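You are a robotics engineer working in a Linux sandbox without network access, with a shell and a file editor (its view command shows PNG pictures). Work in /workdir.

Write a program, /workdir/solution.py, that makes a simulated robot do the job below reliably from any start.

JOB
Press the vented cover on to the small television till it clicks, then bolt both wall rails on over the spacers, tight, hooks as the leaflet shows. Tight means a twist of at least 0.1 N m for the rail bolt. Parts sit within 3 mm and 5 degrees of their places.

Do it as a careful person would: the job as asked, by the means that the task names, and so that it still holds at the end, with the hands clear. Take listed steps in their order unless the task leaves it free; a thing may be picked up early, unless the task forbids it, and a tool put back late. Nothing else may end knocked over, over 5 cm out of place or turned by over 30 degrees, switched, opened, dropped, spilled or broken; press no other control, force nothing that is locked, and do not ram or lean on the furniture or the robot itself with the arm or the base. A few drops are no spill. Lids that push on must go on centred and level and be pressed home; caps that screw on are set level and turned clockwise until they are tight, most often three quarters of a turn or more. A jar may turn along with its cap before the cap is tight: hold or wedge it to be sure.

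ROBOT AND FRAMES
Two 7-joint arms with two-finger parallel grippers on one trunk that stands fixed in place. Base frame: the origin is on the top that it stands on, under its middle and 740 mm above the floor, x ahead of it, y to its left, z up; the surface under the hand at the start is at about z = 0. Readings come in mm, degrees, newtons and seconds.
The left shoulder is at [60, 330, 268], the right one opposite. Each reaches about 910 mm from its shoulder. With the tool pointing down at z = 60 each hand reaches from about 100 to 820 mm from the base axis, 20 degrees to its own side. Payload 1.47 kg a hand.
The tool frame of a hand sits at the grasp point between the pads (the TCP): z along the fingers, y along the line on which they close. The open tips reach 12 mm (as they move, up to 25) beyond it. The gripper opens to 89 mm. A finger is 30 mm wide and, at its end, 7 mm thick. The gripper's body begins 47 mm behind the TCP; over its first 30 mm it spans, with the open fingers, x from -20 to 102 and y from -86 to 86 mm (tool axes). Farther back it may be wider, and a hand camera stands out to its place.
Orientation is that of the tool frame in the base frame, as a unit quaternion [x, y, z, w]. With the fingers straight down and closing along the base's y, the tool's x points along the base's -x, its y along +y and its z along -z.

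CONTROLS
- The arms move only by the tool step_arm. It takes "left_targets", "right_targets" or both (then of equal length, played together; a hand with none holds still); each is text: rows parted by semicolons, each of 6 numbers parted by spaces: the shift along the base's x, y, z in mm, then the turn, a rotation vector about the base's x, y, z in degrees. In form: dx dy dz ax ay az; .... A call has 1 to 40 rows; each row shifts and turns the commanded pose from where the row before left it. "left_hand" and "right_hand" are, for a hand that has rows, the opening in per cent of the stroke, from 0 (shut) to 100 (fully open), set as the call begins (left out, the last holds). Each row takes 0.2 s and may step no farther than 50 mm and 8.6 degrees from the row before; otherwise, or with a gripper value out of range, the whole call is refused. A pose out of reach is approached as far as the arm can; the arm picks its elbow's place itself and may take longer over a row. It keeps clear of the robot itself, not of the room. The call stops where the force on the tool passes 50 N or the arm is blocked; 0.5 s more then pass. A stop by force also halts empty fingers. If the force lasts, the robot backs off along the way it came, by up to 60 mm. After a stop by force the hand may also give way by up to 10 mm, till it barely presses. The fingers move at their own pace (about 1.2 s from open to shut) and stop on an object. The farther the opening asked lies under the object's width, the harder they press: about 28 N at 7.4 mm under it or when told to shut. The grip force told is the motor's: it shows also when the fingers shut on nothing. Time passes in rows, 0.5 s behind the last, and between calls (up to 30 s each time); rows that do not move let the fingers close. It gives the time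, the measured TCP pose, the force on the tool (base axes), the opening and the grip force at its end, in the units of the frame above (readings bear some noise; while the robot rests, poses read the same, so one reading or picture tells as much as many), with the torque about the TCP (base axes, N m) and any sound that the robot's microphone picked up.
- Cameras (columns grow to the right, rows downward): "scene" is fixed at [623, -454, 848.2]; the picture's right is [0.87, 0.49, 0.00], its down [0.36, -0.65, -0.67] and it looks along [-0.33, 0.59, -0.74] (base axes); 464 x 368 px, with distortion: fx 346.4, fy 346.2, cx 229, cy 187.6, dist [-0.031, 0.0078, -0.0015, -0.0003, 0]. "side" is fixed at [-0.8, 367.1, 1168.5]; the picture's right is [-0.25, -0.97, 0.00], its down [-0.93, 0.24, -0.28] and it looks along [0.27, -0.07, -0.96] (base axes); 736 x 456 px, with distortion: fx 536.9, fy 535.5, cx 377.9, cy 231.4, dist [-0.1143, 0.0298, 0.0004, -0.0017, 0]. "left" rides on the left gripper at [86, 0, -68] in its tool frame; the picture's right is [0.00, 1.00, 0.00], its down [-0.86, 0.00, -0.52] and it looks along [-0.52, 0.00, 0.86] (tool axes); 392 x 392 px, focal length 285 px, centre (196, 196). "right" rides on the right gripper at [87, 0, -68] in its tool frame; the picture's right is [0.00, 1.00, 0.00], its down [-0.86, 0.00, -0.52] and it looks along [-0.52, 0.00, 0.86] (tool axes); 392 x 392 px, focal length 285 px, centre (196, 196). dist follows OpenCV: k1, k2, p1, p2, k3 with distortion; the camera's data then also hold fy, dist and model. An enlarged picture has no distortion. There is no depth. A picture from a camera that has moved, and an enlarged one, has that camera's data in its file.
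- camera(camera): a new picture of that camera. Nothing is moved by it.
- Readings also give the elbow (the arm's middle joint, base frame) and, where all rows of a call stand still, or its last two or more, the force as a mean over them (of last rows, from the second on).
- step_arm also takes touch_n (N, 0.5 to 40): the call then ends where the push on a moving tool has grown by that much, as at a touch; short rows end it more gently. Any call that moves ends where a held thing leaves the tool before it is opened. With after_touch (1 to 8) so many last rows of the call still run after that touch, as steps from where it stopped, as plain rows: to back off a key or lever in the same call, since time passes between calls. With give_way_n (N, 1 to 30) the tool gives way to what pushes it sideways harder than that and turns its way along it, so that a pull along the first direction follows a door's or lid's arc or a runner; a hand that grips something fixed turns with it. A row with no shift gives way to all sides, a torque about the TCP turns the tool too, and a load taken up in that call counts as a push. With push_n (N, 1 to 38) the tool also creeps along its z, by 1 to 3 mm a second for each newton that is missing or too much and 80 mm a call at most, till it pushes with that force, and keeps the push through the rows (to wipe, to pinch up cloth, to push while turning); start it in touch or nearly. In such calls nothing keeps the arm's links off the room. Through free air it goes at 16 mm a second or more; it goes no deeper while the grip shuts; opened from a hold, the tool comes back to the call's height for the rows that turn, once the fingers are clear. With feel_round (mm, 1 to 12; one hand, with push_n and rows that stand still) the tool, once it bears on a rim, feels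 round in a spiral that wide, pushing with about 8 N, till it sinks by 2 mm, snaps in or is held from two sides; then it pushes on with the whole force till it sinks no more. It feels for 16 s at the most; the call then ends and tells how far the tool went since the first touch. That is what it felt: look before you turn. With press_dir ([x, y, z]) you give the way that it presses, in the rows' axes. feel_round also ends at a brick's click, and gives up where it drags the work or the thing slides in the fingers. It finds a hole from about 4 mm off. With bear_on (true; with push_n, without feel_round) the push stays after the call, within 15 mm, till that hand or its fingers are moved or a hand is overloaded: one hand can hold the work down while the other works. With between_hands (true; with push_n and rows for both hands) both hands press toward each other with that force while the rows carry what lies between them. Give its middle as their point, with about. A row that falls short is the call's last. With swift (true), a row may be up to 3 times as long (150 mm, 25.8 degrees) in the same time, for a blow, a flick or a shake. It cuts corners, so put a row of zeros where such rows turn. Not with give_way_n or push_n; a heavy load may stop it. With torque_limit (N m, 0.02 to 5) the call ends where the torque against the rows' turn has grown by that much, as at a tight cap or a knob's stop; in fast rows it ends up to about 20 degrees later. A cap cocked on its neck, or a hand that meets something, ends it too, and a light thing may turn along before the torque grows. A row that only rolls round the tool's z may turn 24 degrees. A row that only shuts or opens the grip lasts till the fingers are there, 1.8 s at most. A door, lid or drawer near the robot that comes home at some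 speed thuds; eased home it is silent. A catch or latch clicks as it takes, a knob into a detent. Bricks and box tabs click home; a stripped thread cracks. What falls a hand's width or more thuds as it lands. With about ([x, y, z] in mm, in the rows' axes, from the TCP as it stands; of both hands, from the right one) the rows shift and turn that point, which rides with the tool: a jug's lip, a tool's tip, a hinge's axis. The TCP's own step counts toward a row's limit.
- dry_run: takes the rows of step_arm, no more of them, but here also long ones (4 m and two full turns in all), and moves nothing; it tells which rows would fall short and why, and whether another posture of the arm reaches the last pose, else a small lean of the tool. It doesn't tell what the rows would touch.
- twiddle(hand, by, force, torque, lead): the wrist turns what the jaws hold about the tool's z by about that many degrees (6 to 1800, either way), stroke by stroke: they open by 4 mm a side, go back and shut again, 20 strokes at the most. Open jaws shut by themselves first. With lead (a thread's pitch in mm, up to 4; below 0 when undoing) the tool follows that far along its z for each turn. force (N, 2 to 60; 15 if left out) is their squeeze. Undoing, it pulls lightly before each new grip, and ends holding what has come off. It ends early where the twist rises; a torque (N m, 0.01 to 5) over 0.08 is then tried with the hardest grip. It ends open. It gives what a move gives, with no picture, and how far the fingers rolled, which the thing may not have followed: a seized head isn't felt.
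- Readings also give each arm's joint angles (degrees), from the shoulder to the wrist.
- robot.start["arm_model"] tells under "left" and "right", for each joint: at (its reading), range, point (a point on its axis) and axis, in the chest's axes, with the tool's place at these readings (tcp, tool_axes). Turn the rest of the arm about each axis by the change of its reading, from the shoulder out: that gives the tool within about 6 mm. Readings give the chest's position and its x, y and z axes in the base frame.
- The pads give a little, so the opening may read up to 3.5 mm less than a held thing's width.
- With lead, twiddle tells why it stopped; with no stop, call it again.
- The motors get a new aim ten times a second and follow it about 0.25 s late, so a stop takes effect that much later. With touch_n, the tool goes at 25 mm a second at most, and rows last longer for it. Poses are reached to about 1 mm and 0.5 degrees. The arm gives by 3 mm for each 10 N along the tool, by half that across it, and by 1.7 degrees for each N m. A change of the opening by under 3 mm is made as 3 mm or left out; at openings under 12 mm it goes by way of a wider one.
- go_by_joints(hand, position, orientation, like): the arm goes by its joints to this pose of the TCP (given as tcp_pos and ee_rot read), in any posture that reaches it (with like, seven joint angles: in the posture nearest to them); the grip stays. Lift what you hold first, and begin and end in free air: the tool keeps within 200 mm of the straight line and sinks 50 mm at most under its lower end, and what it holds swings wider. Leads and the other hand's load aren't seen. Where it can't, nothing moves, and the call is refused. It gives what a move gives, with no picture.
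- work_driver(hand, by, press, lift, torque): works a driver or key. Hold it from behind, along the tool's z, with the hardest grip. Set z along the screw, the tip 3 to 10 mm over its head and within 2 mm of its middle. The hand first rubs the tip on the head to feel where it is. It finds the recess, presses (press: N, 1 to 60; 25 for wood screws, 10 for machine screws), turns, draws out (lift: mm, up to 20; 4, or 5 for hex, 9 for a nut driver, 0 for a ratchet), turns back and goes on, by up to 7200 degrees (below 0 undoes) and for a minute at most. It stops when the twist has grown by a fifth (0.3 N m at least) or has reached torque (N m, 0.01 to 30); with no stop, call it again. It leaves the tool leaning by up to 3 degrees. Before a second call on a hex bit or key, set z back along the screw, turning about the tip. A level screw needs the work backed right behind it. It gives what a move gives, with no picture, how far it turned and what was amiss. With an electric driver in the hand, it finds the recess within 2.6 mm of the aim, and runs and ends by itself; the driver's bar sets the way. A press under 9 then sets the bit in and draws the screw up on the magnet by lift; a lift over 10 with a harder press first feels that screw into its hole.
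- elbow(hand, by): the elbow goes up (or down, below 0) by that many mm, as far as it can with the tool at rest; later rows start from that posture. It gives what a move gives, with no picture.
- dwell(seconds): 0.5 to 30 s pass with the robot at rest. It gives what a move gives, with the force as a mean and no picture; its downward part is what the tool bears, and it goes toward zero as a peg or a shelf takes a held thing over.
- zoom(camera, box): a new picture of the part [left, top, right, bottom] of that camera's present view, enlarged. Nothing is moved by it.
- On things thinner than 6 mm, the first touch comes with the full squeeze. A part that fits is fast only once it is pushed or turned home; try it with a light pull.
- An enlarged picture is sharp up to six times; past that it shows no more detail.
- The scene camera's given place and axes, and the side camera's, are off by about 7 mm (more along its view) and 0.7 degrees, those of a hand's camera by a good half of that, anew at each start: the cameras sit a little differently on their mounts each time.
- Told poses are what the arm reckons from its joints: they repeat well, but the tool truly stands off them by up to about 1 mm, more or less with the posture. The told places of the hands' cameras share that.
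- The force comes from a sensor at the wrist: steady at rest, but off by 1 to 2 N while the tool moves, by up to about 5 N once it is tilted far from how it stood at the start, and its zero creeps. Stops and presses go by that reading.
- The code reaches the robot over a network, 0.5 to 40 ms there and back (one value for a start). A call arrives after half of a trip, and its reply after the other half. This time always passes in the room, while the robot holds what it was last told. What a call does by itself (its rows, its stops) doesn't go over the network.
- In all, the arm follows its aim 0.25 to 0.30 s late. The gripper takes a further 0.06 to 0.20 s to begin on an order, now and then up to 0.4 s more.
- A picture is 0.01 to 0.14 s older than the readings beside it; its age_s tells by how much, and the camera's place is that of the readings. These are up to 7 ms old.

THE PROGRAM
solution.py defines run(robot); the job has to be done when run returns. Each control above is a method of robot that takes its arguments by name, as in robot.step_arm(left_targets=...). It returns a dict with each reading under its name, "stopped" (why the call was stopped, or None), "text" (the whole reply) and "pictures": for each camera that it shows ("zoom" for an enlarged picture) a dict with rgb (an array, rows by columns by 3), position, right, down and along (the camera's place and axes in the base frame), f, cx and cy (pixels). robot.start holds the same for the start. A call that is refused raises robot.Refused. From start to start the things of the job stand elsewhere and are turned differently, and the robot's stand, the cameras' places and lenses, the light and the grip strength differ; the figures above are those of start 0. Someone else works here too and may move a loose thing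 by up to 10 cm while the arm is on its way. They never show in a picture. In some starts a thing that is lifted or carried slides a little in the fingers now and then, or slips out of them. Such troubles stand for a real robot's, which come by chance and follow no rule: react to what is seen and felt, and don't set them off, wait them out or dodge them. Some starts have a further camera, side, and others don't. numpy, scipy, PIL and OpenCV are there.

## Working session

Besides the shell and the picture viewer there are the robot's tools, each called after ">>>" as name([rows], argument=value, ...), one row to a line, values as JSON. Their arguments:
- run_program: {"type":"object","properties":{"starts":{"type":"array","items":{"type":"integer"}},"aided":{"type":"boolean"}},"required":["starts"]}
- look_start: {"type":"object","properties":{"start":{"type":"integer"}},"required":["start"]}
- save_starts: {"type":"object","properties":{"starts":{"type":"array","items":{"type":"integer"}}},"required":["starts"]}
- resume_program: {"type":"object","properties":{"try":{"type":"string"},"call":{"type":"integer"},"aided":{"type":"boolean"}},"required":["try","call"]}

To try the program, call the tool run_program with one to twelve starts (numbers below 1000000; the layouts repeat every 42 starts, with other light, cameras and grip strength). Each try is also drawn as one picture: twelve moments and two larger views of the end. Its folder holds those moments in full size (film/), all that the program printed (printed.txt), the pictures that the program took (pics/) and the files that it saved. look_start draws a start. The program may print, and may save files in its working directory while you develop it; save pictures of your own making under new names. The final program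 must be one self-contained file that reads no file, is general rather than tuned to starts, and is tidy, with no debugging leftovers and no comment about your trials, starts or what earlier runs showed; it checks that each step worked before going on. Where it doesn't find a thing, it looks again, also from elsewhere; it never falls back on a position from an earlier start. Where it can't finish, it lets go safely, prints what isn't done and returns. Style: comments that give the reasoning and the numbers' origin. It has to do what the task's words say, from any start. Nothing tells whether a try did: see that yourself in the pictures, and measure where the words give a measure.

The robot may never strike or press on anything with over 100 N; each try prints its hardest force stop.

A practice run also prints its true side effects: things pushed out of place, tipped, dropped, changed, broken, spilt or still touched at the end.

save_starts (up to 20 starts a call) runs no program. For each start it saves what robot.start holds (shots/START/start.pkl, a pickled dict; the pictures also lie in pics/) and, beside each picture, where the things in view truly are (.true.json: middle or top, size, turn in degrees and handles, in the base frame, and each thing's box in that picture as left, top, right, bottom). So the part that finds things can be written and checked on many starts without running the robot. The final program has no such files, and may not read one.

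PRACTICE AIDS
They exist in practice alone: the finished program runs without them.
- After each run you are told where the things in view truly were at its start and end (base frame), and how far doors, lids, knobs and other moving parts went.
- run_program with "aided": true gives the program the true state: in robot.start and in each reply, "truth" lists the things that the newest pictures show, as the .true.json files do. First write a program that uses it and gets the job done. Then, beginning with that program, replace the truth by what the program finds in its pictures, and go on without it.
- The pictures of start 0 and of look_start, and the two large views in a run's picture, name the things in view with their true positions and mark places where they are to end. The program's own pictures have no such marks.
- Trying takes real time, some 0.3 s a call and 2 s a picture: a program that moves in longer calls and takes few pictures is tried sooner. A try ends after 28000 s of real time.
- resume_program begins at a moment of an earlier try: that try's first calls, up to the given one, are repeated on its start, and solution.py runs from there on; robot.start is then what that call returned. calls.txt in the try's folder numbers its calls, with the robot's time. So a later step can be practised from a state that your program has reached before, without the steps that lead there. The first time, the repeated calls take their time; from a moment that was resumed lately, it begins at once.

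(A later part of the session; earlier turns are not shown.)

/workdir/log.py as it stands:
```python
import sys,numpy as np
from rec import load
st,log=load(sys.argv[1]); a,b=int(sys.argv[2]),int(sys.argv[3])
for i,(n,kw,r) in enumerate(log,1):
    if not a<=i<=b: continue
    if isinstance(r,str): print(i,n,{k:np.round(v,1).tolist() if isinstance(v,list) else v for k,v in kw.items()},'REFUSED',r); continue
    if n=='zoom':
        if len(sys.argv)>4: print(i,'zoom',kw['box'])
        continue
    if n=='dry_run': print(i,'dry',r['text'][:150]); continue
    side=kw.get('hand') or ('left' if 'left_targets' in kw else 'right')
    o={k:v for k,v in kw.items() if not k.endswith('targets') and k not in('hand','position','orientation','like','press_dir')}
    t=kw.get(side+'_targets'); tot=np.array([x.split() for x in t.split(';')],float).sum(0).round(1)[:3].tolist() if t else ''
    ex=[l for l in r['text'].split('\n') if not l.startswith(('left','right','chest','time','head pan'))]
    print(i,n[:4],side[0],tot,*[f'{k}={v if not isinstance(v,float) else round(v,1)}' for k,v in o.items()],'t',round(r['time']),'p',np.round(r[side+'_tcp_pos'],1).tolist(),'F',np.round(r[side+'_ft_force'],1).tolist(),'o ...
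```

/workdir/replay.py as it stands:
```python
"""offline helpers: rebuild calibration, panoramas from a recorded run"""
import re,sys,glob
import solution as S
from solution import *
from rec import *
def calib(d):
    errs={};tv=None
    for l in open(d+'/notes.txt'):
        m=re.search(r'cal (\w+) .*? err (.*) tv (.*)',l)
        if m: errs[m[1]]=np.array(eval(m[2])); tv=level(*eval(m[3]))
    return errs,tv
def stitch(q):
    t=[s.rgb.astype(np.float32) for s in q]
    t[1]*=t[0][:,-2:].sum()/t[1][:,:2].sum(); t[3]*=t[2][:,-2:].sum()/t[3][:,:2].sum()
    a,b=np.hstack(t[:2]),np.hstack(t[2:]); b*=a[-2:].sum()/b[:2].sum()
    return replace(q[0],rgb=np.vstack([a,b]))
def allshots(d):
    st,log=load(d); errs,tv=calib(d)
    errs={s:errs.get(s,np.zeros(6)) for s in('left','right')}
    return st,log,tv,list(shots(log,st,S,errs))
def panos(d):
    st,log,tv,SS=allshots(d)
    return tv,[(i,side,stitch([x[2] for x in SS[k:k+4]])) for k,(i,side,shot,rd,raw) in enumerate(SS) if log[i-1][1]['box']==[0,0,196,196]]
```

>>> run_program(starts=[218,219,220,221], aided=true)

```text
start 218: the program ran to its end; ended at 993 s after 812 calls; force stops 0; side effects: none; picture: runs/034_start218/film.png
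truly, at the start (base frame, mm): rail spacer middle [525.0, 398.0, 7.0], turned -119.0 degrees; rail spacer middle [469.0, 482.0, 7.0], turned -14.0 degrees; rail spacer middle [342.0, 379.0, 7.0], turned 114.0 degrees; rail spacer middle [372.0, 527.0, 7.0], turned 147.0 degrees; short wall rail middle [266.0, -215.0, 13.0], turned -103.0 degrees; short wall rail middle [415.0, -399.0, 13.0], turned 71.0 degrees; vented cover middle [164.0, 545.0, 19.0], turned -167.0 degrees; rail bolt middle [411.0, -176.0, 13.0], turned -26.0 degrees; rail bolt middle [419.0, -239.0, 13.0], turned 161.0 degrees; rail bolt middle [438.0, -313.0, 13.0], turned -4.0 degrees; rail bolt middle [117.0, -155.0, 13.0], turned 49.0 degrees; electric cross screwdriver middle [528.0, -199.0, 159.0], turned -119.0 degrees; way bar (green end pushed in: it drives in; red: o middle [524.0, -197.0, 108.0], slid to 5.0 (shut -5.0, open 5.0); leaflet middle [627.0, 123.0, 133.0], turned -89.0 degrees; electric cross screwdriver shaft middle [528.0, -199.0, 55.0], turned to 0.0 degrees (shut 0.0, open 360.0); small television middle [357.0, 110.0, 33.0], turned -90.0 degrees
truly, at the end (base frame, mm): rail spacer middle [300.0, 59.0, 62.0], turned -178.0 degrees; rail spacer middle [400.0, 59.0, 62.0], turned -59.0 degrees; rail spacer middle [401.0, 160.0, 62.0], turned 128.0 degrees; rail spacer middle [300.0, 160.0, 62.0], turned 86.0 degrees; short wall rail middle [350.0, 60.0, 82.0], turned -90.0 degrees; short wall rail middle [349.0, 161.0, 82.0], turned -91.0 degrees; vented cover middle [350.0, 110.0, 56.0], turned -90.0 degrees; rail bolt middle [400.0, 60.0, 67.0], turned -77.0 degrees; rail bolt middle [300.0, 60.0, 67.0], turned 130.0 degrees; rail bolt middle [387.0, -147.0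, 4.0], turned -40.0 degrees; rail bolt middle [201.0, -35.0, 9.0], turned 106.0 degrees; coin middle [170.0, 892.0, 209.0], turned -90.0 degrees; coin middle [120.0, 902.0, 209.0], turned -90.0 degrees
truly, parts that move: way bar (green end pushed in: it drives in; red: o slides from -5 (shut) to 5 (open) mm: 5 at the start, 5 to 5 on the way, 5 at the end; electric cross screwdriver shaft turns from 0 (shut) to 360 (open) degrees: 0 at the start, 0 to 0 on the way, 0 at the end
206 TROUBLE fit_rail (2, 3) the rail slipped out of the fingers
309 TROUBLE fit_bolt (0,) the bolt slipped out of the fingers
427 TROUBLE fit_bolt (2,) the bolt slipped out of the fingers
573 TROUBLE fit_bolt (2,) no hand can take a bolt
716 TROUBLE fit_bolt (2,) no hand can take a bolt
749 TROUBLE fit_bolt (2,) no hand can take a bolt
761 TROUBLE fit_bolt (2,) no hand can take a bolt
773 TROUBLE fit_bolt (2,) no hand can take a bolt
Stopped, as no hand can take a bolt. Not done: put in bolt 3, put in bolt 4, tighten bolt 1, tighten bolt 2, tighten bolt 3, tighten bolt 4, put the driver back
calls 776 cpu 489

start 219: the program ran to its end; ended at 392 s after 379 calls; force stops 0; side effects: none; picture: runs/034_start219/film.png
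truly, at the start (base frame, mm): rail spacer middle [376.0, 497.0, 7.0], turned -127.0 degrees; rail spacer middle [484.0, 488.0, 7.0], turned 52.0 degrees; rail spacer middle [415.0, 525.0, 7.0], turned -123.0 degrees; rail spacer middle [508.0, 430.0, 7.0], turned 166.0 degrees; short wall rail middle [219.0, -482.0, 13.0], turned 60.0 degrees; short wall rail middle [279.0, -357.0, 13.0], turned 88.0 degrees; vented cover middle [229.0, 422.0, 19.0], turned -69.0 degrees; rail bolt middle [209.0, -276.0, 13.0], turned -89.0 degrees; rail bolt middle [152.0, -248.0, 13.0], turned -153.0 degrees; rail bolt middle [426.0, -410.0, 13.0], turned 131.0 degrees; rail bolt middle [403.0, -289.0, 13.0], turned -120.0 degrees; small television middle [357.0, 10.0, 33.0], turned -90.0 degrees; leaflet middle [631.0, 10.0, 133.0], turned -90.0 degrees; electric cross screwdriver middle [511.0, -334.0, 159.0], turned -99.0 degrees; way bar (green end pushed in: it drives in; red: o middle [507.0, -333.0, 108.0], slid to 5.0 (shut -5.0, open 5.0); electric cross screwdriver shaft middle [512.0, -334.0, 55.0], turned to 0.0 degrees (shut 0.0, open 360.0)
truly, at the end (base frame, mm): rail spacer middle [400.0, 60.0, 62.0], turned -142.0 degrees; rail spacer middle [400.0, -41.0, 62.0], turned -23.0 degrees; rail spacer middle [300.0, 59.0, 62.0], turned 155.0 degrees; rail spacer middle [300.0, -41.0, 62.0], turned 62.0 degrees; short wall rail middle [219.0, -482.0, 13.0], turned 60.0 degrees; short wall rail middle [279.0, -356.0, 13.0], turned 88.0 degrees; vented cover middle [350.0, 10.0, 56.0], turned -90.0 degrees; rail bolt middle [209.0, -276.0, 13.0], turned -89.0 degrees; rail bolt middle [152.0, -248.0, 13.0], turned -153.0 degrees; rail bolt middle [426.0, -410.0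, 13.0], turned 131.0 degrees; rail bolt middle [403.0, -289.0, 13.0], turned -120.0 degrees
truly, parts that move: way bar (green end pushed in: it drives in; red: o slides from -5 (shut) to 5 (open) mm: 5 at the start, 5 to 5 on the way, 5 at the end; electric cross screwdriver shaft turns from 0 (shut) to 360 (open) degrees: 0 at the start, 0 to 0 on the way, 0 at the end
193 TROUBLE fit_rail (2, 3) the television is not where it was
216 TROUBLE fit_rail (2, 3) the television is not where it was
239 TROUBLE fit_rail (2, 3) the television is not where it was
279 TROUBLE fit_rail (2, 3) the television is not where it was
301 TROUBLE fit_rail (2, 3) the television is not where it was
324 TROUBLE fit_rail (2, 3) the television is not where it was
Stopped, as the television is not where it was. Not done: lay the left rail, lay the right rail, put in bolt 1, put in bolt 2, put in bolt 3, put in bolt 4, tighten bolt 1, tighten bolt 2, tighten bolt 3, tighten bolt 4, put the driver back
calls 349 cpu 26

start 220: the program ran to its end; ended at 518 s after 448 calls; force stops 0; side effects: none; picture: runs/034_start220/film.png
truly, at the start (base frame, mm): rail spacer middle [464.0, 583.0, 7.0], turned 12.0 degrees; rail spacer middle [401.0, 553.0, 7.0], turned -19.0 degrees; rail spacer middle [454.0, 484.0, 7.0], turned -145.0 degrees; rail spacer middle [336.0, 624.0, 7.0], turned -59.0 degrees; short wall rail middle [359.0, -184.0, 13.0], turned -93.0 degrees; short wall rail middle [289.0, -254.0, 13.0], turned 81.0 degrees; vented cover middle [244.0, 469.0, 19.0], turned -65.0 degrees; rail bolt middle [447.0, -294.0, 13.0], turned 82.0 degrees; rail bolt middle [478.0, -360.0, 13.0], turned 40.0 degrees; rail bolt middle [146.0, -219.0, 13.0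], turned 50.0 degrees; rail bolt middle [84.0, -100.0, 13.0], turned -63.0 degrees; electric cross screwdriver middle [555.0, -205.0, 159.0], turned -106.0 degrees; leaflet middle [631.0, 110.0, 133.0], turned -90.0 degrees; way bar (green end pushed in: it drives in; red: o middle [551.0, -204.0, 108.0], slid to 5.0 (shut -5.0, open 5.0); small television middle [357.0, 110.0, 33.0], turned -90.0 degrees; electric cross screwdriver shaft middle [556.0, -205.0, 55.0], turned to 0.0 degrees (shut 0.0, open 360.0)
truly, at the end (base frame, mm): rail spacer middle [296.0, 60.0, 62.0], turned -101.0 degrees; rail spacer middle [297.0, 159.0, 62.0], turned -79.0 degrees; rail spacer middle [396.0, 59.0, 62.0], turned 134.0 degrees; rail spacer middle [397.0, 158.0, 62.0], turned 166.0 degrees; short wall rail middle [380.0, 461.0, 13.0], turned 38.0 degrees; short wall rail middle [289.0, -254.0, 13.0], turned 81.0 degrees; vented cover middle [346.0, 109.0, 56.0], turned -90.0 degrees; rail bolt middle [447.0, -294.0, 13.0], turned 82.0 degrees; rail bolt middle [478.0, -360.0, 13.0], turned 40.0 degrees; rail bolt middle [146.0, -219.0, 13.0], turned 50.0 degrees; rail bolt middle [84.0, -100.0, 13.0], turned -63.0 degrees; coin middle [170.0, 892.0, 209.0], turned -90.0 degrees; coin middle [120.0, 902.0, 209.0], turned -90.0 degrees
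truly, parts that move: way bar (green end pushed in: it drives in; red: o slides from -5 (shut) to 5 (open) mm: 5 at the start, 5 to 5 on the way, 5 at the end; electric cross screwdriver shaft turns from 0 (shut) to 360 (open) degrees: 0 at the start, 0 to 0 on the way, 0 at the end
141 TROUBLE fit_spacer (1,) the spacer does not go into its well
152 TROUBLE fit_spacer (1,) the spacer does not go into its well
164 TROUBLE fit_spacer (1,) the spacer does not go into its well
262 TROUBLE fit_rail (2, 3) the television is not where it was
283 TROUBLE fit_rail (2, 3) the television is not where it was
304 TROUBLE fit_rail (2, 3) the television is not where it was
343 TROUBLE fit_rail (2, 3) the television is not where it was
360 TROUBLE fit_rail (2, 3) the left arm was stopped: stopped (left hand): the held thing left the tool; the commanded pose is now the measured one
385 TROUBLE fit_rail (2, 3) the television is not where it was
Stopped, as the television is not where it was. Not done: lay the left rail, lay the right rail, put in bolt 1, put in bolt 2, put in bolt 3, put in bolt 4, tighten bolt 1, tighten bolt 2, tighten bolt 3, tighten bolt 4, put the driver back
calls 409 cpu 32

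start 221: the program ran to its end; ended at 957 s after 772 calls; force stops 0; side effects: none; picture: runs/034_start221/film.png
truly, at the start (base frame, mm): rail spacer middle [274.0, 758.0, 7.0], turned -166.0 degrees; rail spacer middle [331.0, 729.0, 7.0], turned -108.0 degrees; rail spacer middle [398.0, 535.0, 7.0], turned -139.0 degrees; rail spacer middle [557.0, 754.0, 7.0], turned -162.0 degrees; short wall rail middle [377.0, -101.0, 13.0], turned -96.0 degrees; short wall rail middle [101.0, -98.0, 13.0], turned 1.0 degrees; vented cover middle [249.0, 555.0, 19.0], turned 177.0 degrees; electric cross screwdriver middle [581.0, -122.0, 159.0], turned -95.0 degrees; way bar (green end pushed in: it drives in; red: o middle [576.0, -121.0, 108.0], slid to 5.0 (shut -5.0, open 5.0); electric cross screwdriver shaft middle [582.0, -122.0, 55.0], turned to 0.0 degrees (shut 0.0, open 360.0); tool block middle [582.0, -122.0, 35.0], turned -95.0 degrees; leaflet middle [628.0, 192.0, 133.0], turned -91.0 degrees; small television middle [357.0, 210.0, 33.0], turned -90.0 degrees; cross screwdriver middle [497.0, 602.0, 15.0], turned -72.0 degrees
truly, at the end (base frame, mm): rail spacer middle [298.0, 264.0, 62.0], turned 180.0 degrees; rail spacer middle [399.0, 164.0, 62.0], turned -122.0 degrees; rail spacer middle [398.0, 263.0, 62.0], turned 130.0 degrees; rail spacer middle [298.0, 164.0, 62.0], turned -97.0 degrees; short wall rail middle [348.0, 164.0, 82.0], turned -90.0 degrees; short wall rail middle [348.0, 264.0, 82.0], turned -90.0 degrees; vented cover middle [349.0, 214.0, 56.0], turned -90.0 degrees; rail bolt middle [299.0, 264.0, 62.0], turned -61.0 degrees; rail bolt middle [298.0, 164.0, 62.0], turned 129.0 degrees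; rail bolt middle [399.0, 263.0, 62.0], turned -5.0 degrees; rail bolt middle [398.0, 163.0, 62.0], turned -44.0 degrees
truly, parts that move: way bar (green end pushed in: it drives in; red: o slides from -5 (shut) to 5 (open) mm: 5 at the start, 5 to 5 on the way, 5 at the end; electric cross screwdriver shaft turns from 0 (shut) to 360 (open) degrees: 0 at the start, -8620.4 to 0 on the way, -8620.4 at the end
125 TROUBLE fit_spacer (0,) the spacer does not sit in its well
233 TROUBLE fit_rail (2, 3) the rail slipped out of the fingers
294 TROUBLE fit_rail (0, 1) the rail slipped out of the fingers
343 TROUBLE fit_bolt (0,) go_by_joints was refused: it found no way there; nothing moved
346 TROUBLE fit_bolt (0,) go_by_joints was refused: it found no way there; nothing moved
347 TROUBLE fit_bolt (0,) go_by_joints was refused: it found no way there; nothing moved
420 TROUBLE fit_bolt (2,) the bolt slipped out of the fingers
475 TROUBLE fit_bolt (2,) a bolt had first to be moved to a free spot
513 TROUBLE fit_bolt (3,) the bolt is not where it was
547 TROUBLE fit_bolt (3,) the bolt is not where it was
591 TROUBLE fit_bolt (3,) a bolt had first to be moved to a free spot
619 TROUBLE fit_bolt (3,) a bolt had first to be moved to a free spot
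Done: the cover is on and both rails are bolted tight.
calls 706 cpu 119
```

```bash
cd /workdir; for r in 219 220; do echo "== $r"; grep -v " truth" runs/034_start$r/notes.txt | awk -v a=$([ $r = 219 ] && echo 178 || echo 100) -v b=$([ $r = 219 ] && echo 195 || echo 190) '$1>=a && $1<=b' | cut -c1-130 | grep -v " bore\| measure"; done; echo == 221; grep -v " truth" runs/034_start221/notes.txt | awk '$1>=85 && $1<=150' | cut -c1-130 | grep -v " bore\| measure"
```

```text
== 219
187 grip rail right 2.0 [0.6 0.  0.1] 10
189 in hand rail 1 [-0. -0. -0.] 0.0 0.46
189 peek rail off(tool) [-0.2  0.5  0.3] tilt 0 0.1 yaw 0
191 in hand rail 1 [ 0. -0.  0.] -0.1 0.49
191 peek rail off(tool) [-0.7 -0.2  0.1] tilt 1 0.2 yaw -1
193   ring 0.0 -0.13
193 mark 2 spacer None
193 TROUBLE fit_rail (2, 3) the television is not where it was
== 220
101 grip spacer left 16.0 [ 0.1 -0.1 -0.3] 0
102 in hand spacer 0 [0.1 0.1 0. ] 0.0 0.61
102 peek spacer off(tool) [ 2.2 -0.2 -0. ] tilt 0 0.2 yaw 
104 in hand spacer 1 [ 0.  -0.   0.1] -0.2 0.61
104 peek spacer off(tool) [ 1.4 -0.2  0.2] tilt 0 0.2 yaw 
107 in hand spacer 1 [ 0.  -0.1  0.1] 1.0 0.64
107 peek spacer off(tool) [ 1.6 -0.7 -1. ] tilt 0 0.1 yaw 
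108   ring 1.0 0.31
108 mark 0 boss [0.2 0.1]
110 spacer touch 3.4
111 spacer felt -0.4
114   ring 0.95 0.92
114 mark 0 spacer [0.5 1.1]
128 grip spacer left 14.8 [ 0.1 -0.2  0.1] 0
129 in hand spacer 0 [ 0.3 -0.  -0. ] 0.0 0.69
129 peek spacer off(tool) [1.3 0.7 0. ] tilt 0 0.3 yaw 
131 in hand spacer 1 [-0.  -0.1  3.4] -0.1 0.61
131 peek spacer off(tool) [1.3 0.4 0. ] tilt 1 0.3 yaw 
133 in hand spacer 1 [-0.   0.1 -0. ] 0.0 0.61
133 peek spacer off(tool) [1.6 1.2 0.3] tilt 1 0.3 yaw 
134   ring 1.0 1.04
134 mark 1 boss [-0.4  0.3]
140 spacer touch 3.8
141 spacer felt 3.2
141 TROUBLE fit_spacer (1,) the spacer does not go into its well
145 in hand spacer 1 [ 0.   0.1 -0. ] 0.1 0.59
145 peek spacer off(tool) [ 1.8  1.4 -0.2] tilt 1 0.0 yaw 
146   ring 1.0 1.06
146 mark 1 boss [-3.3  0.6]
151 spacer touch 3.0
152 spacer felt 3.1
152 TROUBLE fit_spacer (1,) the spacer does not go into its well
156 in hand spacer 1 [ 0.   0.1 -0. ] 0.1 0.57
156 peek spacer off(tool) [1.5 0.8 0.2] tilt 1 0.3 yaw 
157   ring 1.0 1.08
157 mark 1 boss [-5.2 -0.9]
163 spacer touch 3.2
164 spacer felt 3.2
164 TROUBLE fit_spacer (1,) the spacer does not go into its well
168 in hand spacer 1 [0.  0.1 1.8] -0.0 0.66
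168 peek spacer off(tool) [ 2.1  1.2 -0.4] tilt 1 0.3 yaw 
184 grip spacer left 16.0 [-0.5 -0.7  0.4] 0
185 in hand spacer 0 [ 0.1 -0.1  0. ] 0.0 0.76
185 peek spacer off(tool) [ 1.8  0.5 -0. ] tilt 0 0.2 yaw 
187 in hand spacer 1 [-0.   0.   0.1] -0.4 0.69
187 peek spacer off(tool) [ 1.8  0.1 -0.3] tilt 0 0.2 yaw 
189 in hand spacer 1 [0.  0.1 0.1] -0.1 0.64
189 peek spacer off(tool) [ 2.1  0.9 -0.1] tilt 0 0.1 yaw 
190   ring 1.0 0.62
190 mark 1 boss [-4.8 -0.3]
== 221
85 grip cover left 35.9 [-0.7 -0.1 -0.6] 0
87 in hand cover 1 [ 0.  -0.1  1.2] 0.3 0.65
87 peek cover off(tool) [-0.1  0.4 -0.7] tilt 0 0.2 yaw 0
90 in hand cover 1 [ 0.  -0.1  1.4] 0.6 0.64
90 peek cover off(tool) [ 0.3 -0.5 -0.4] tilt 0 0.2 yaw 0
92 cover touch 2.8
94 cover -0.8 True [-15.4   3.2  29.2]
110 grip spacer left 15.1 [ 0.5 -0.1  0.5] 0
111 in hand spacer 0 [-0.3 -0.1  0. ] 0.0 0.93
111 peek spacer off(tool) [-0.7  0.5 -0. ] tilt 0 0.0 yaw 
113 in hand spacer 1 [ 0. -0. -0.] 0.3 0.93
113 peek spacer off(tool) [-0.5 -0.2  0.4] tilt 0 0.0 yaw 
116 in hand spacer 1 [ 0.  -0.1  1.6] -0.2 0.86
116 peek spacer off(tool) [-0.8  0.5  0.5] tilt 0 0.2 yaw 
117   ring 1.0 0.37
117 mark 0 boss [-0.2 -0.6]
119 spacer touch 4.4
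120 spacer felt 1.4
123   ring 1.0 0.97
123 mark 0 spacer [-1.7  3.3]
125 TROUBLE fit_spacer (0,) the spacer does not sit in its well
137   ring 1.0 1.62
137 mark 0 boss [-0.9  0.3]
138   ring 1.0 1.18
138 mark 1 boss [-1.  1.]
139   ring 1.0 1.2
139 mark 2 boss [-1.6  0.4]
140   ring 1.0 0.84
140 mark 3 boss [-1.7  1. ]
140 again 0.59 4 [-1.8  3.8  0. ] -0.5
146 in hand spacer 1 [ 0.   0.1 -1.1] 0.2 0.84
146 peek spacer off(tool) [-1.1  0.2  1. ] tilt 1 0.3 yaw 
147   ring 1.0 1.17
147 mark 0 boss [ 1.9 -1.4]
149 spacer touch 1.3
```

```bash
cd /workdir; cat inhand.py | head -40; python3 rec.py runs/034_start220 4 1.0 "[97,102,104,129,133,145,185,193]"; python3 log.py runs/034_start220 93 104 z | cut -c1-170; grep " cal " runs/034_start220/notes.txt; grep "peek spacer\|peek bolt" runs/034_start220/notes.txt | cut -c1-60 | tail -8
```

```text
"""collect in-hand pictures of runs/016 with nominal poses"""
from replay import *
def cases(kinds):
    out=[]
    for d in sorted(glob.glob('runs/016_*')):
        st,log,tv,SS=allshots(d); SH={x[0]:x for x in SS}; n=0
        for l in open(d+'/notes.txt'):
            w=l.split()
            if w[1]=='grip': n=0
            if w[1]=='peek' and w[2] in kinds and int(w[0]) in SH:
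                i,side,shot,rd,raw=SH[int(w[0])]; kind=w[2]
                pitch=10*round(np.degrees(np.arcsin(-shot.tool.R[2,0]))/10)
                opts=[held_as(kind,t.inverse()) for t,width,_,c in grips(Thing(kind,level(0,0))) if abs(np.degrees(np.arcsin(-t.R[2,0]))-pitch)<1 and abs(width-rd[side+'_opening'])<4]
                out.append((d[-3:],i,kind,n,shot,opts,l.strip())); n+=1
    return out
def draw(shot,outline,pose,text='',im=None,col=(0,255,0)):
    if im is None: im=np.clip((shot.rgb/255)**0.7*255,0,255).astype(np.uint8)[...,::-1].copy()
    for p in shot.project(pose(outline[:,:3])): cv2.circle(im,np.round(np.clip(p,-999,999)*8).astype(int),6,col,-1,shift=3)
    cv2.putText(im,text,(3,16),0,0.55,(0,255,255),1); return im
if __name__=='__main__': pickle.dump(cases(NEEDED),open('/tmp/cases.pkl','wb'))
6
93 zoom [148, 123, 234, 209]
94 dry every row is in reach
95 step l [-0.5, -0.0, -60.0] left_hand=31.5 t 119 p [463.4, 584.6, 60.8] F [0.2, -0.1, -0.1] o 28.4
96 zoom [132, 157, 248, 273]
97 step l [-0.8, -0.2, 0.0] t 120 p [462.3, 584.5, 60.7] F [0.2, -0.5, -0.1] o 28.4
98 step l [-0.2, -0.4, 0.2] t 121 p [461.8, 583.4, 61.0] F [0.1, -0.5, 0.0] o 28.4
99 step l [0.2, 0.4, -0.0] t 122 p [461.8, 583.9, 61.0] F [0.0, -0.4, 0.0] o 28.4
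100 step l [0.0, 0.0, -30.0] touch_n=7 t 124 p [462.0, 584.1, 31.3] F [0.3, -0.4, 0.2] o 28.4
101 step l [0.0, 0.0, 0.0] left_hand=0.0 t 126 p [462.0, 584.1, 31.3] F [0.3, -0.4, 0.2] o 16.0
102 zoom [138, 202, 238, 302]
103 step l [0.0, 0.0, 90.0] t 127 p [461.8, 583.7, 121.5] F [0.3, -0.4, 0.0] o 16.0
104 zoom [138, 202, 238, 302]
24 cal right 32 0.07 err [1.63, 0.571, -0.666, -0.168, -0.121, 0.021] tv [350.41, 110.07, 0.0, -0.01]
44 cal left 32 0.15 err [3.555, 0.372, 2.95, -0.388, -0.011, 0.351] tv [350.32, 110.65, 0.0, 0.02]
187 peek spacer off(tool) [ 1.8  0.1 -0.3] tilt 0 0.2 yaw 
189 peek spacer off(tool) [ 2.1  0.9 -0.1] tilt 0 0.1 yaw 
206 peek spacer off(tool) [ 1.3  1.  -0. ] tilt 0 0.2 yaw 
208 peek spacer off(tool) [1.9 0.9 0.4] tilt 0 0.2 yaw 
211 peek spacer off(tool) [ 1.5  0.2 -0.6] tilt 0 0.2 yaw 
232 peek spacer off(tool) [1.  0.9 0. ] tilt 0 0.3 yaw 
234 peek spacer off(tool) [1.3 1.1 0.5] tilt 0 0.3 yaw 
237 peek spacer off(tool) [1.2 0.4 0.2] tilt 0 0.1 yaw 
```

View /workdir/v/a.png

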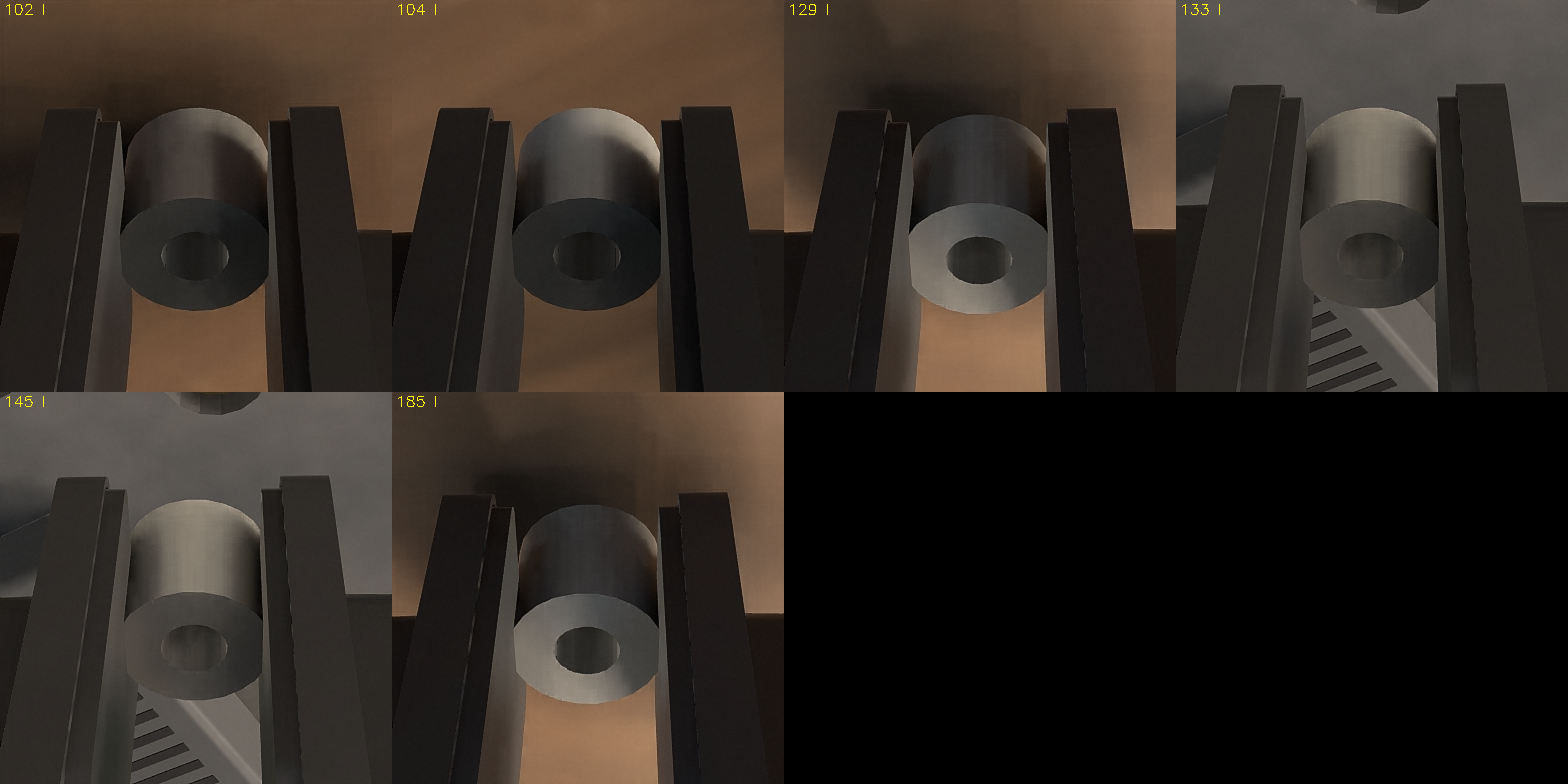

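```bash
cd /workdir && wc -l src/*.py && ls runs | tail -30
```

```text
    47 src/dev.py
    35 src/p0_head.py
   220 src/p1_geom.py
   358 src/p2_arm.py
   271 src/p3_vis.py
   323 src/p4_bench.py
   224 src/p5_scout.py
   420 src/p6_handle.py
   246 src/p7_job.py
    45 src/x_collect.py
    19 src/x_drop.py
    29 src/x_dry.py
    26 src/x_fall.py
    12 src/x_twist.py
     5 src/x_wall.py
  2280 total
031_start196
031_start197
031_start198
031_start199
031_start200
031_start201
031_start202
031_start203
031_start204
031_start223
032_start205
032_start206
032_start207
032_start208
032_start209
032_start210
032_start211
032_start212
032_start213
032_start214
032_start239
032_start244
033_start213
033_start215
033_start216
033_start217
034_start218
034_start219
034_start220
034_start221
```

```bash
cd /workdir && cat src/p7_job.py
```

```text
# -------------------------------------------------------------------------------------- the job

# Height of each part's underside in its place; a bolt first rests on its thread, 5 mm short of tight.
SEAT = {"cover": 36.5, "spacer": BOSS_TOP, "rail": 69.0, "bolt": 54.0}
ATTEMPTS = 8


def hears(reply, *sounds):
    return any(line.startswith("heard") and sound in line for line in reply["text"].splitlines() for sound in sounds)


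class Job(Handler):
    def seat(self, kind, *bosses):
        return self.room.tv * Pose(BOSSES[list(bosses)].mean(0) + SEAT[kind] * UP)

    def uncover(self, arm, boss):
        """Move the hand that is over a boss so that its camera can see the mark there."""
        eye = arm.camera().p - self.mark(boss)
        aside = norm(eye[:2])
        if aside < 45:      # a leaning hand has its camera right over what it holds
            arm.move(arm.aim.shifted(20 * np.cross(arm.aim.R[:, 1], UP)))
        elif self.stages[boss] == "rail" and eye[2] < 1.3 * aside:      # the hook is in the way
            arm.rise(1.3 * aside - eye[2])

    def sight(self, arm, boss, reach=6.0):
        """The level shift from where the mark at a boss ought to be to where this camera sees it.

        The arm's errors differ with its posture, so each place is measured from right over it.
        """
        place = self.find_mark(arm, boss, reach=reach)
        if place is None:
            raise Shifted("the television is not where it was")
        return place - self.mark(boss)

    def fit_cover(self):
        seat = self.seat("cover", 0, 1, 2, 3)
        arm = self.fetch("cover", [seat])
        self.bring(arm, seat)
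        self.hold_at(arm, seat, 14)
        height = self.lower(arm, seat, 2, 6)
        note("cover touch", round(height, 1))
        # Push fits take up to 24 N. If 35 do nothing, the cover rests on something: feel for its seat.
        snapped = any(hears(arm.press(force, **options), "snap", "click")
                      for force, options in ((10, {}), (30, {}), (35, {}), (8, {"feel_round": 4}), (35, {})))
        note("cover", round(arm.load.p[2] - seat.p[2], 1), snapped, arm.read("ft_force"))
        self.check_hold(arm)
        if not snapped:
            arm.rise(10, stride=3)      # the arm's give under that push
            arm.aim = arm.pose
            if not arm.rise(10, stride=1, touch_n=8)["stopped"]:    # it came along with a light pull
                raise Shifted("the cover did not snap on")
        arm.held.fitted = True
        self.let_go(arm, seat, arm.width + 14, 60)

    def fit_spacer(self, boss):
        arm = self.fetch("spacer", [self.seat("spacer", boss)])
        seat = self.bring(arm, self.seat("spacer", boss))
        self.uncover(arm, boss)
        seat = seat.shifted(self.sight(arm, boss))
        self.hold_at(arm, seat, 12)
        height = self.lower(arm, seat, 1, 3)
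        note("spacer touch", round(height, 1))
        if height > 2:      # on the rim of its well in the cover, which is 4.5 mm deep
            arm.press(6, feel_round=3)
            self.check_hold(arm)
            note("spacer felt", round(arm.load.p[2] - seat.p[2], 1))
            if arm.load.p[2] - seat.p[2] > 2.5:
                raise Trouble("the spacer does not go into its well")
        thing, width, thing.fitted = arm.held, arm.width, True
        tool = self.let_go(arm, seat, 26, 40)
        top = self.find_mark(arm, boss, "spacer")
        if top is None or norm((top - seat.p)[:2]) > 2.2:   # one that stands 4.5 mm high shows 2.7 mm off
            self.close_on(arm, thing, tool, width, 26)
            raise Shifted("the spacer does not sit in its well")
        self.stages[boss] = "spacer"
        # Pressing and feeling can shift the set a little; the four spacers tell where it now is.
        self.tops[boss] = self.room.tv.inverse()(top)
        if all(stage == "spacer" for stage in self.stages):
            self.room.tv = self.room.tv * match(BOSSES, self.tops)

    def fit_rail(self, *bosses):
        seat = self.seat("rail", *bosses)
        arm = self.fetch("rail", [seat])
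        self.bring(arm, seat)
        # Held 45 mm aside, the rail leaves the spacer under the camera in view.
        aside = seat.R[:, 1] * 45 * np.sign(seat.inverse()(arm.base)[1])
        self.hold_at(arm, seat.shifted(aside), OVER_SEAT["rail"], within=2)
        aim = seat.shifted(self.sight(arm, min(bosses, key=lambda b: norm(self.mark(b) - arm.camera().p))))
        self.hold_at(arm, aim, OVER_SEAT["rail"], within=2)
        self.hold_at(arm, aim, 14)
        thing, width, opening = arm.held, arm.width, max(arm.width + 8, 16)
        for _ in range(4):
            height = self.lower(arm, aim, 1, 3)
            note("rail touch", round(height, 1))
            thing.fitted = True
            tool = self.let_go(arm, seat, opening, 90)
            error = self.rail_error(arm, bosses)
            # The bolts will pull the rail into line, but along it their slots leave 3 mm of play.
            note("rail error", error and (error.p[:2].round(1), round(error.yaw, 2)))
            if error and abs(error.p[0]) < 1.4 and abs(error.p[1]) + abs(error.R[1, 0]) * 50 < 1.1:
                for boss in bosses:
                    self.stages[boss] = "rail"
                return
            arm.move(tool.shifted(20 * UP))
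            self.close_on(arm, thing, tool, width, opening)
            if error is None:
                raise Shifted("the rail's slots are not over the spacers")
            aim = level(*arm.load.p[:2], seat.p[2], arm.load.yaw) * error.inverse()
            arm.rise(4, stride=2)
            self.hold_at(arm, aim, 4, within=0.25)
        raise Trouble("the rail does not stay in its place")

    def rail_error(self, arm, bosses):
        """A rail's pose as counted from the bores of its two spacers, or None where they do not show."""
        offsets = []
        for boss in bosses:
            place = Pose(self.mark(boss, "rail"), self.room.tv.R)
            found = find_slot(arm.look(place.p, 36), place)
            if not found:
                return None
            offsets.append(np.subtract(*found) @ place.R)
        ends = BOSSES[list(bosses)] * [1, 0, 0]
        return match(ends, ends + offsets)

    def fit_bolt(self, boss):
        arm = self.fetch("bolt", [self.seat("bolt", boss)])
        seat = self.bring(arm, self.seat("bolt", boss))
        place = Pose(self.mark(boss), self.room.tv.R)
        self.uncover(arm, boss)
        found = find_slot(arm.look(place.p, 36), place)
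        if not found:
            raise Shifted("the slot for the bolt is not where it was")
        slot, bore = found
        seat = seat.shifted(bore - place.p)
        # The slot is only 1 mm wider than the bolt: go in at its middle and draw the rail into line.
        self.hold_at(arm, seat.shifted(0.7 * ((slot - bore) @ place.R[:, 1]) * place.R[:, 1]), 21)
        height = self.lower(arm, seat, 1, 2.5)
        note("bolt touch", round(height, 1), (bore - place.p)[:2].round(1))
        if 3 < height < 16:     # on the spacer; the rail's floor would stop it at 17
            self.hold_at(arm, seat, height + 0.5, within=0.3)
            height = self.lower(arm, seat, 1, 2.5)
            note("bolt touch 2", round(height, 1))
        if height > 3:
            arm.press(4, feel_round=3)
            self.check_hold(arm)
            note("bolt felt", round(arm.load.p[2] - seat.p[2], 1))
            if arm.load.p[2] - seat.p[2] > 11:      # any lower, it is in the bore and drops once let go
                raise Trouble("the bolt does not go into its hole")
        # Opened by 3 mm, the fingers are still 1 mm clear of the rail's walls.
        arm.held.fitted = True
        self.let_go(arm, seat, 14, 40)
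        head = self.find_mark(arm, boss, "bolt")
        if head is None:
            raise Trouble("the bolt is not in its hole")
        self.stages[boss] = "bolt"

    def tighten(self, boss):
        heads = [self.room.tv * Pose(place + MARKS["bolt"][0] * UP) for place in BOSSES]
        arm = self.fetch("driver", heads)
        head = self.bring(arm, heads[boss])
        head = head.shifted(self.sight(arm, boss, reach=12))
        self.hold_at(arm, head, 6, within=0.7)
        # The driver's clutch clicks when the bolt is tight. Its bit is then 2.7 mm in the head.
        reply = self.link("work_driver", hand=arm.side, by=3600, press=12, lift=4)
        arm.aim = arm.pose
        tool, depth = arm.pose, MARKS["tight"][0] - arm.load.p[2]
        note("drive", round(head.tilt, 1), round(depth, 1), (arm.load.p - head.p)[:2].round(1), arm.read("wrist_torque"), [l for l in reply["text"].split("\n") if l.startswith(("heard", "stopped"))])
        arm.move(arm.aim * level(0, 0, -7), stride=0.7)     # eased out: a jerk can drag the set along
        arm.rise(OVER_SEAT["driver"], stride=10)
        arm.aim = arm.pose
        self.measure_grip(arm)      # the driver may have slid in the fingers on its way down
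        depth = max(depth, MARKS["tight"][0] - (tool * arm.grip).p[2])
        if "twist has grown" not in reply["text"] or depth < 0.5:
            raise Trouble("the bolt was not driven home")
        self.stages[boss] = "tight"

    def put_driver_back(self):
        for arm in self.arms:
            if arm.held:
                self.set_down(arm)

    def persist(self, step, *arguments):
        """Try a step till it works, with a fresh look or a fresh grip after each failure."""
        reason = None
        for attempt in range(ATTEMPTS):
            try:
                return step(*arguments)
            except Trouble as trouble:
                if isinstance(trouble, Missing) and isinstance(reason, Missing):
                    raise
                reason = trouble
                note("TROUBLE", step.__name__, arguments, trouble)
                peek(None)
            with suppress(Trouble):
                self.back_off()
            with suppress(Trouble):
                if isinstance(reason, Shifted):
                    self.find_tv_again()
                for arm in self.arms:
                    if arm.held and attempt % 3 == 2:
                        self.set_down(arm)
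        raise reason

    def back_off(self):
        """Draw the hands up from the work."""
        for arm in self.arms:
            lowest = arm.load.p[2] if arm.held else arm.pose.p[2] - 25
            if lowest < 110:
                arm.rise(8, stride=2)
                arm.rise(110 - lowest, stride=15)
                arm.aim = arm.pose
            self.check_hold(arm)

    def prepare(self):
        for arm in self.arms:       # clear of the driver and the leaflet, wherever they are
            arm.rise(max(1.0, 330 - arm.pose.p[2]))
        self.find_tv()
        for arm in self.arms:
            self.calibrate(arm)
        self.survey(NEEDED)
        self.room.surveyed = True

    def run(self):
        steps = [("find the television and the parts", self.prepare), ("press the cover on", self.fit_cover)]
        steps += [(f"set spacer {i + 1}", self.fit_spacer, i) for i in range(4)]
        steps += [("lay the left rail", self.fit_rail, 2, 3), ("lay the right rail", self.fit_rail, 0, 1)]
        steps += [(f"put in bolt {i + 1}", self.fit_bolt, i) for i in range(4)]
        steps += [(f"tighten bolt {i + 1}", self.tighten, i) for i in range(4)]
        steps += [("put the driver back", self.put_driver_back)]
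        try:
            while steps:
                self.persist(*steps[0][1:])
                steps.pop(0)
            print("Done: the cover is on and both rails are bolted tight.")
        except Trouble as trouble:
            print(f"Stopped, as {trouble}. Not done:", ", ".join(name for name, *_ in steps))
        for arm in self.arms:
            if arm.held:
                with suppress(Trouble):
                    self.set_down(arm)
            with suppress(Trouble):
                arm.park()


def run(robot):
    Job(robot).run()
```

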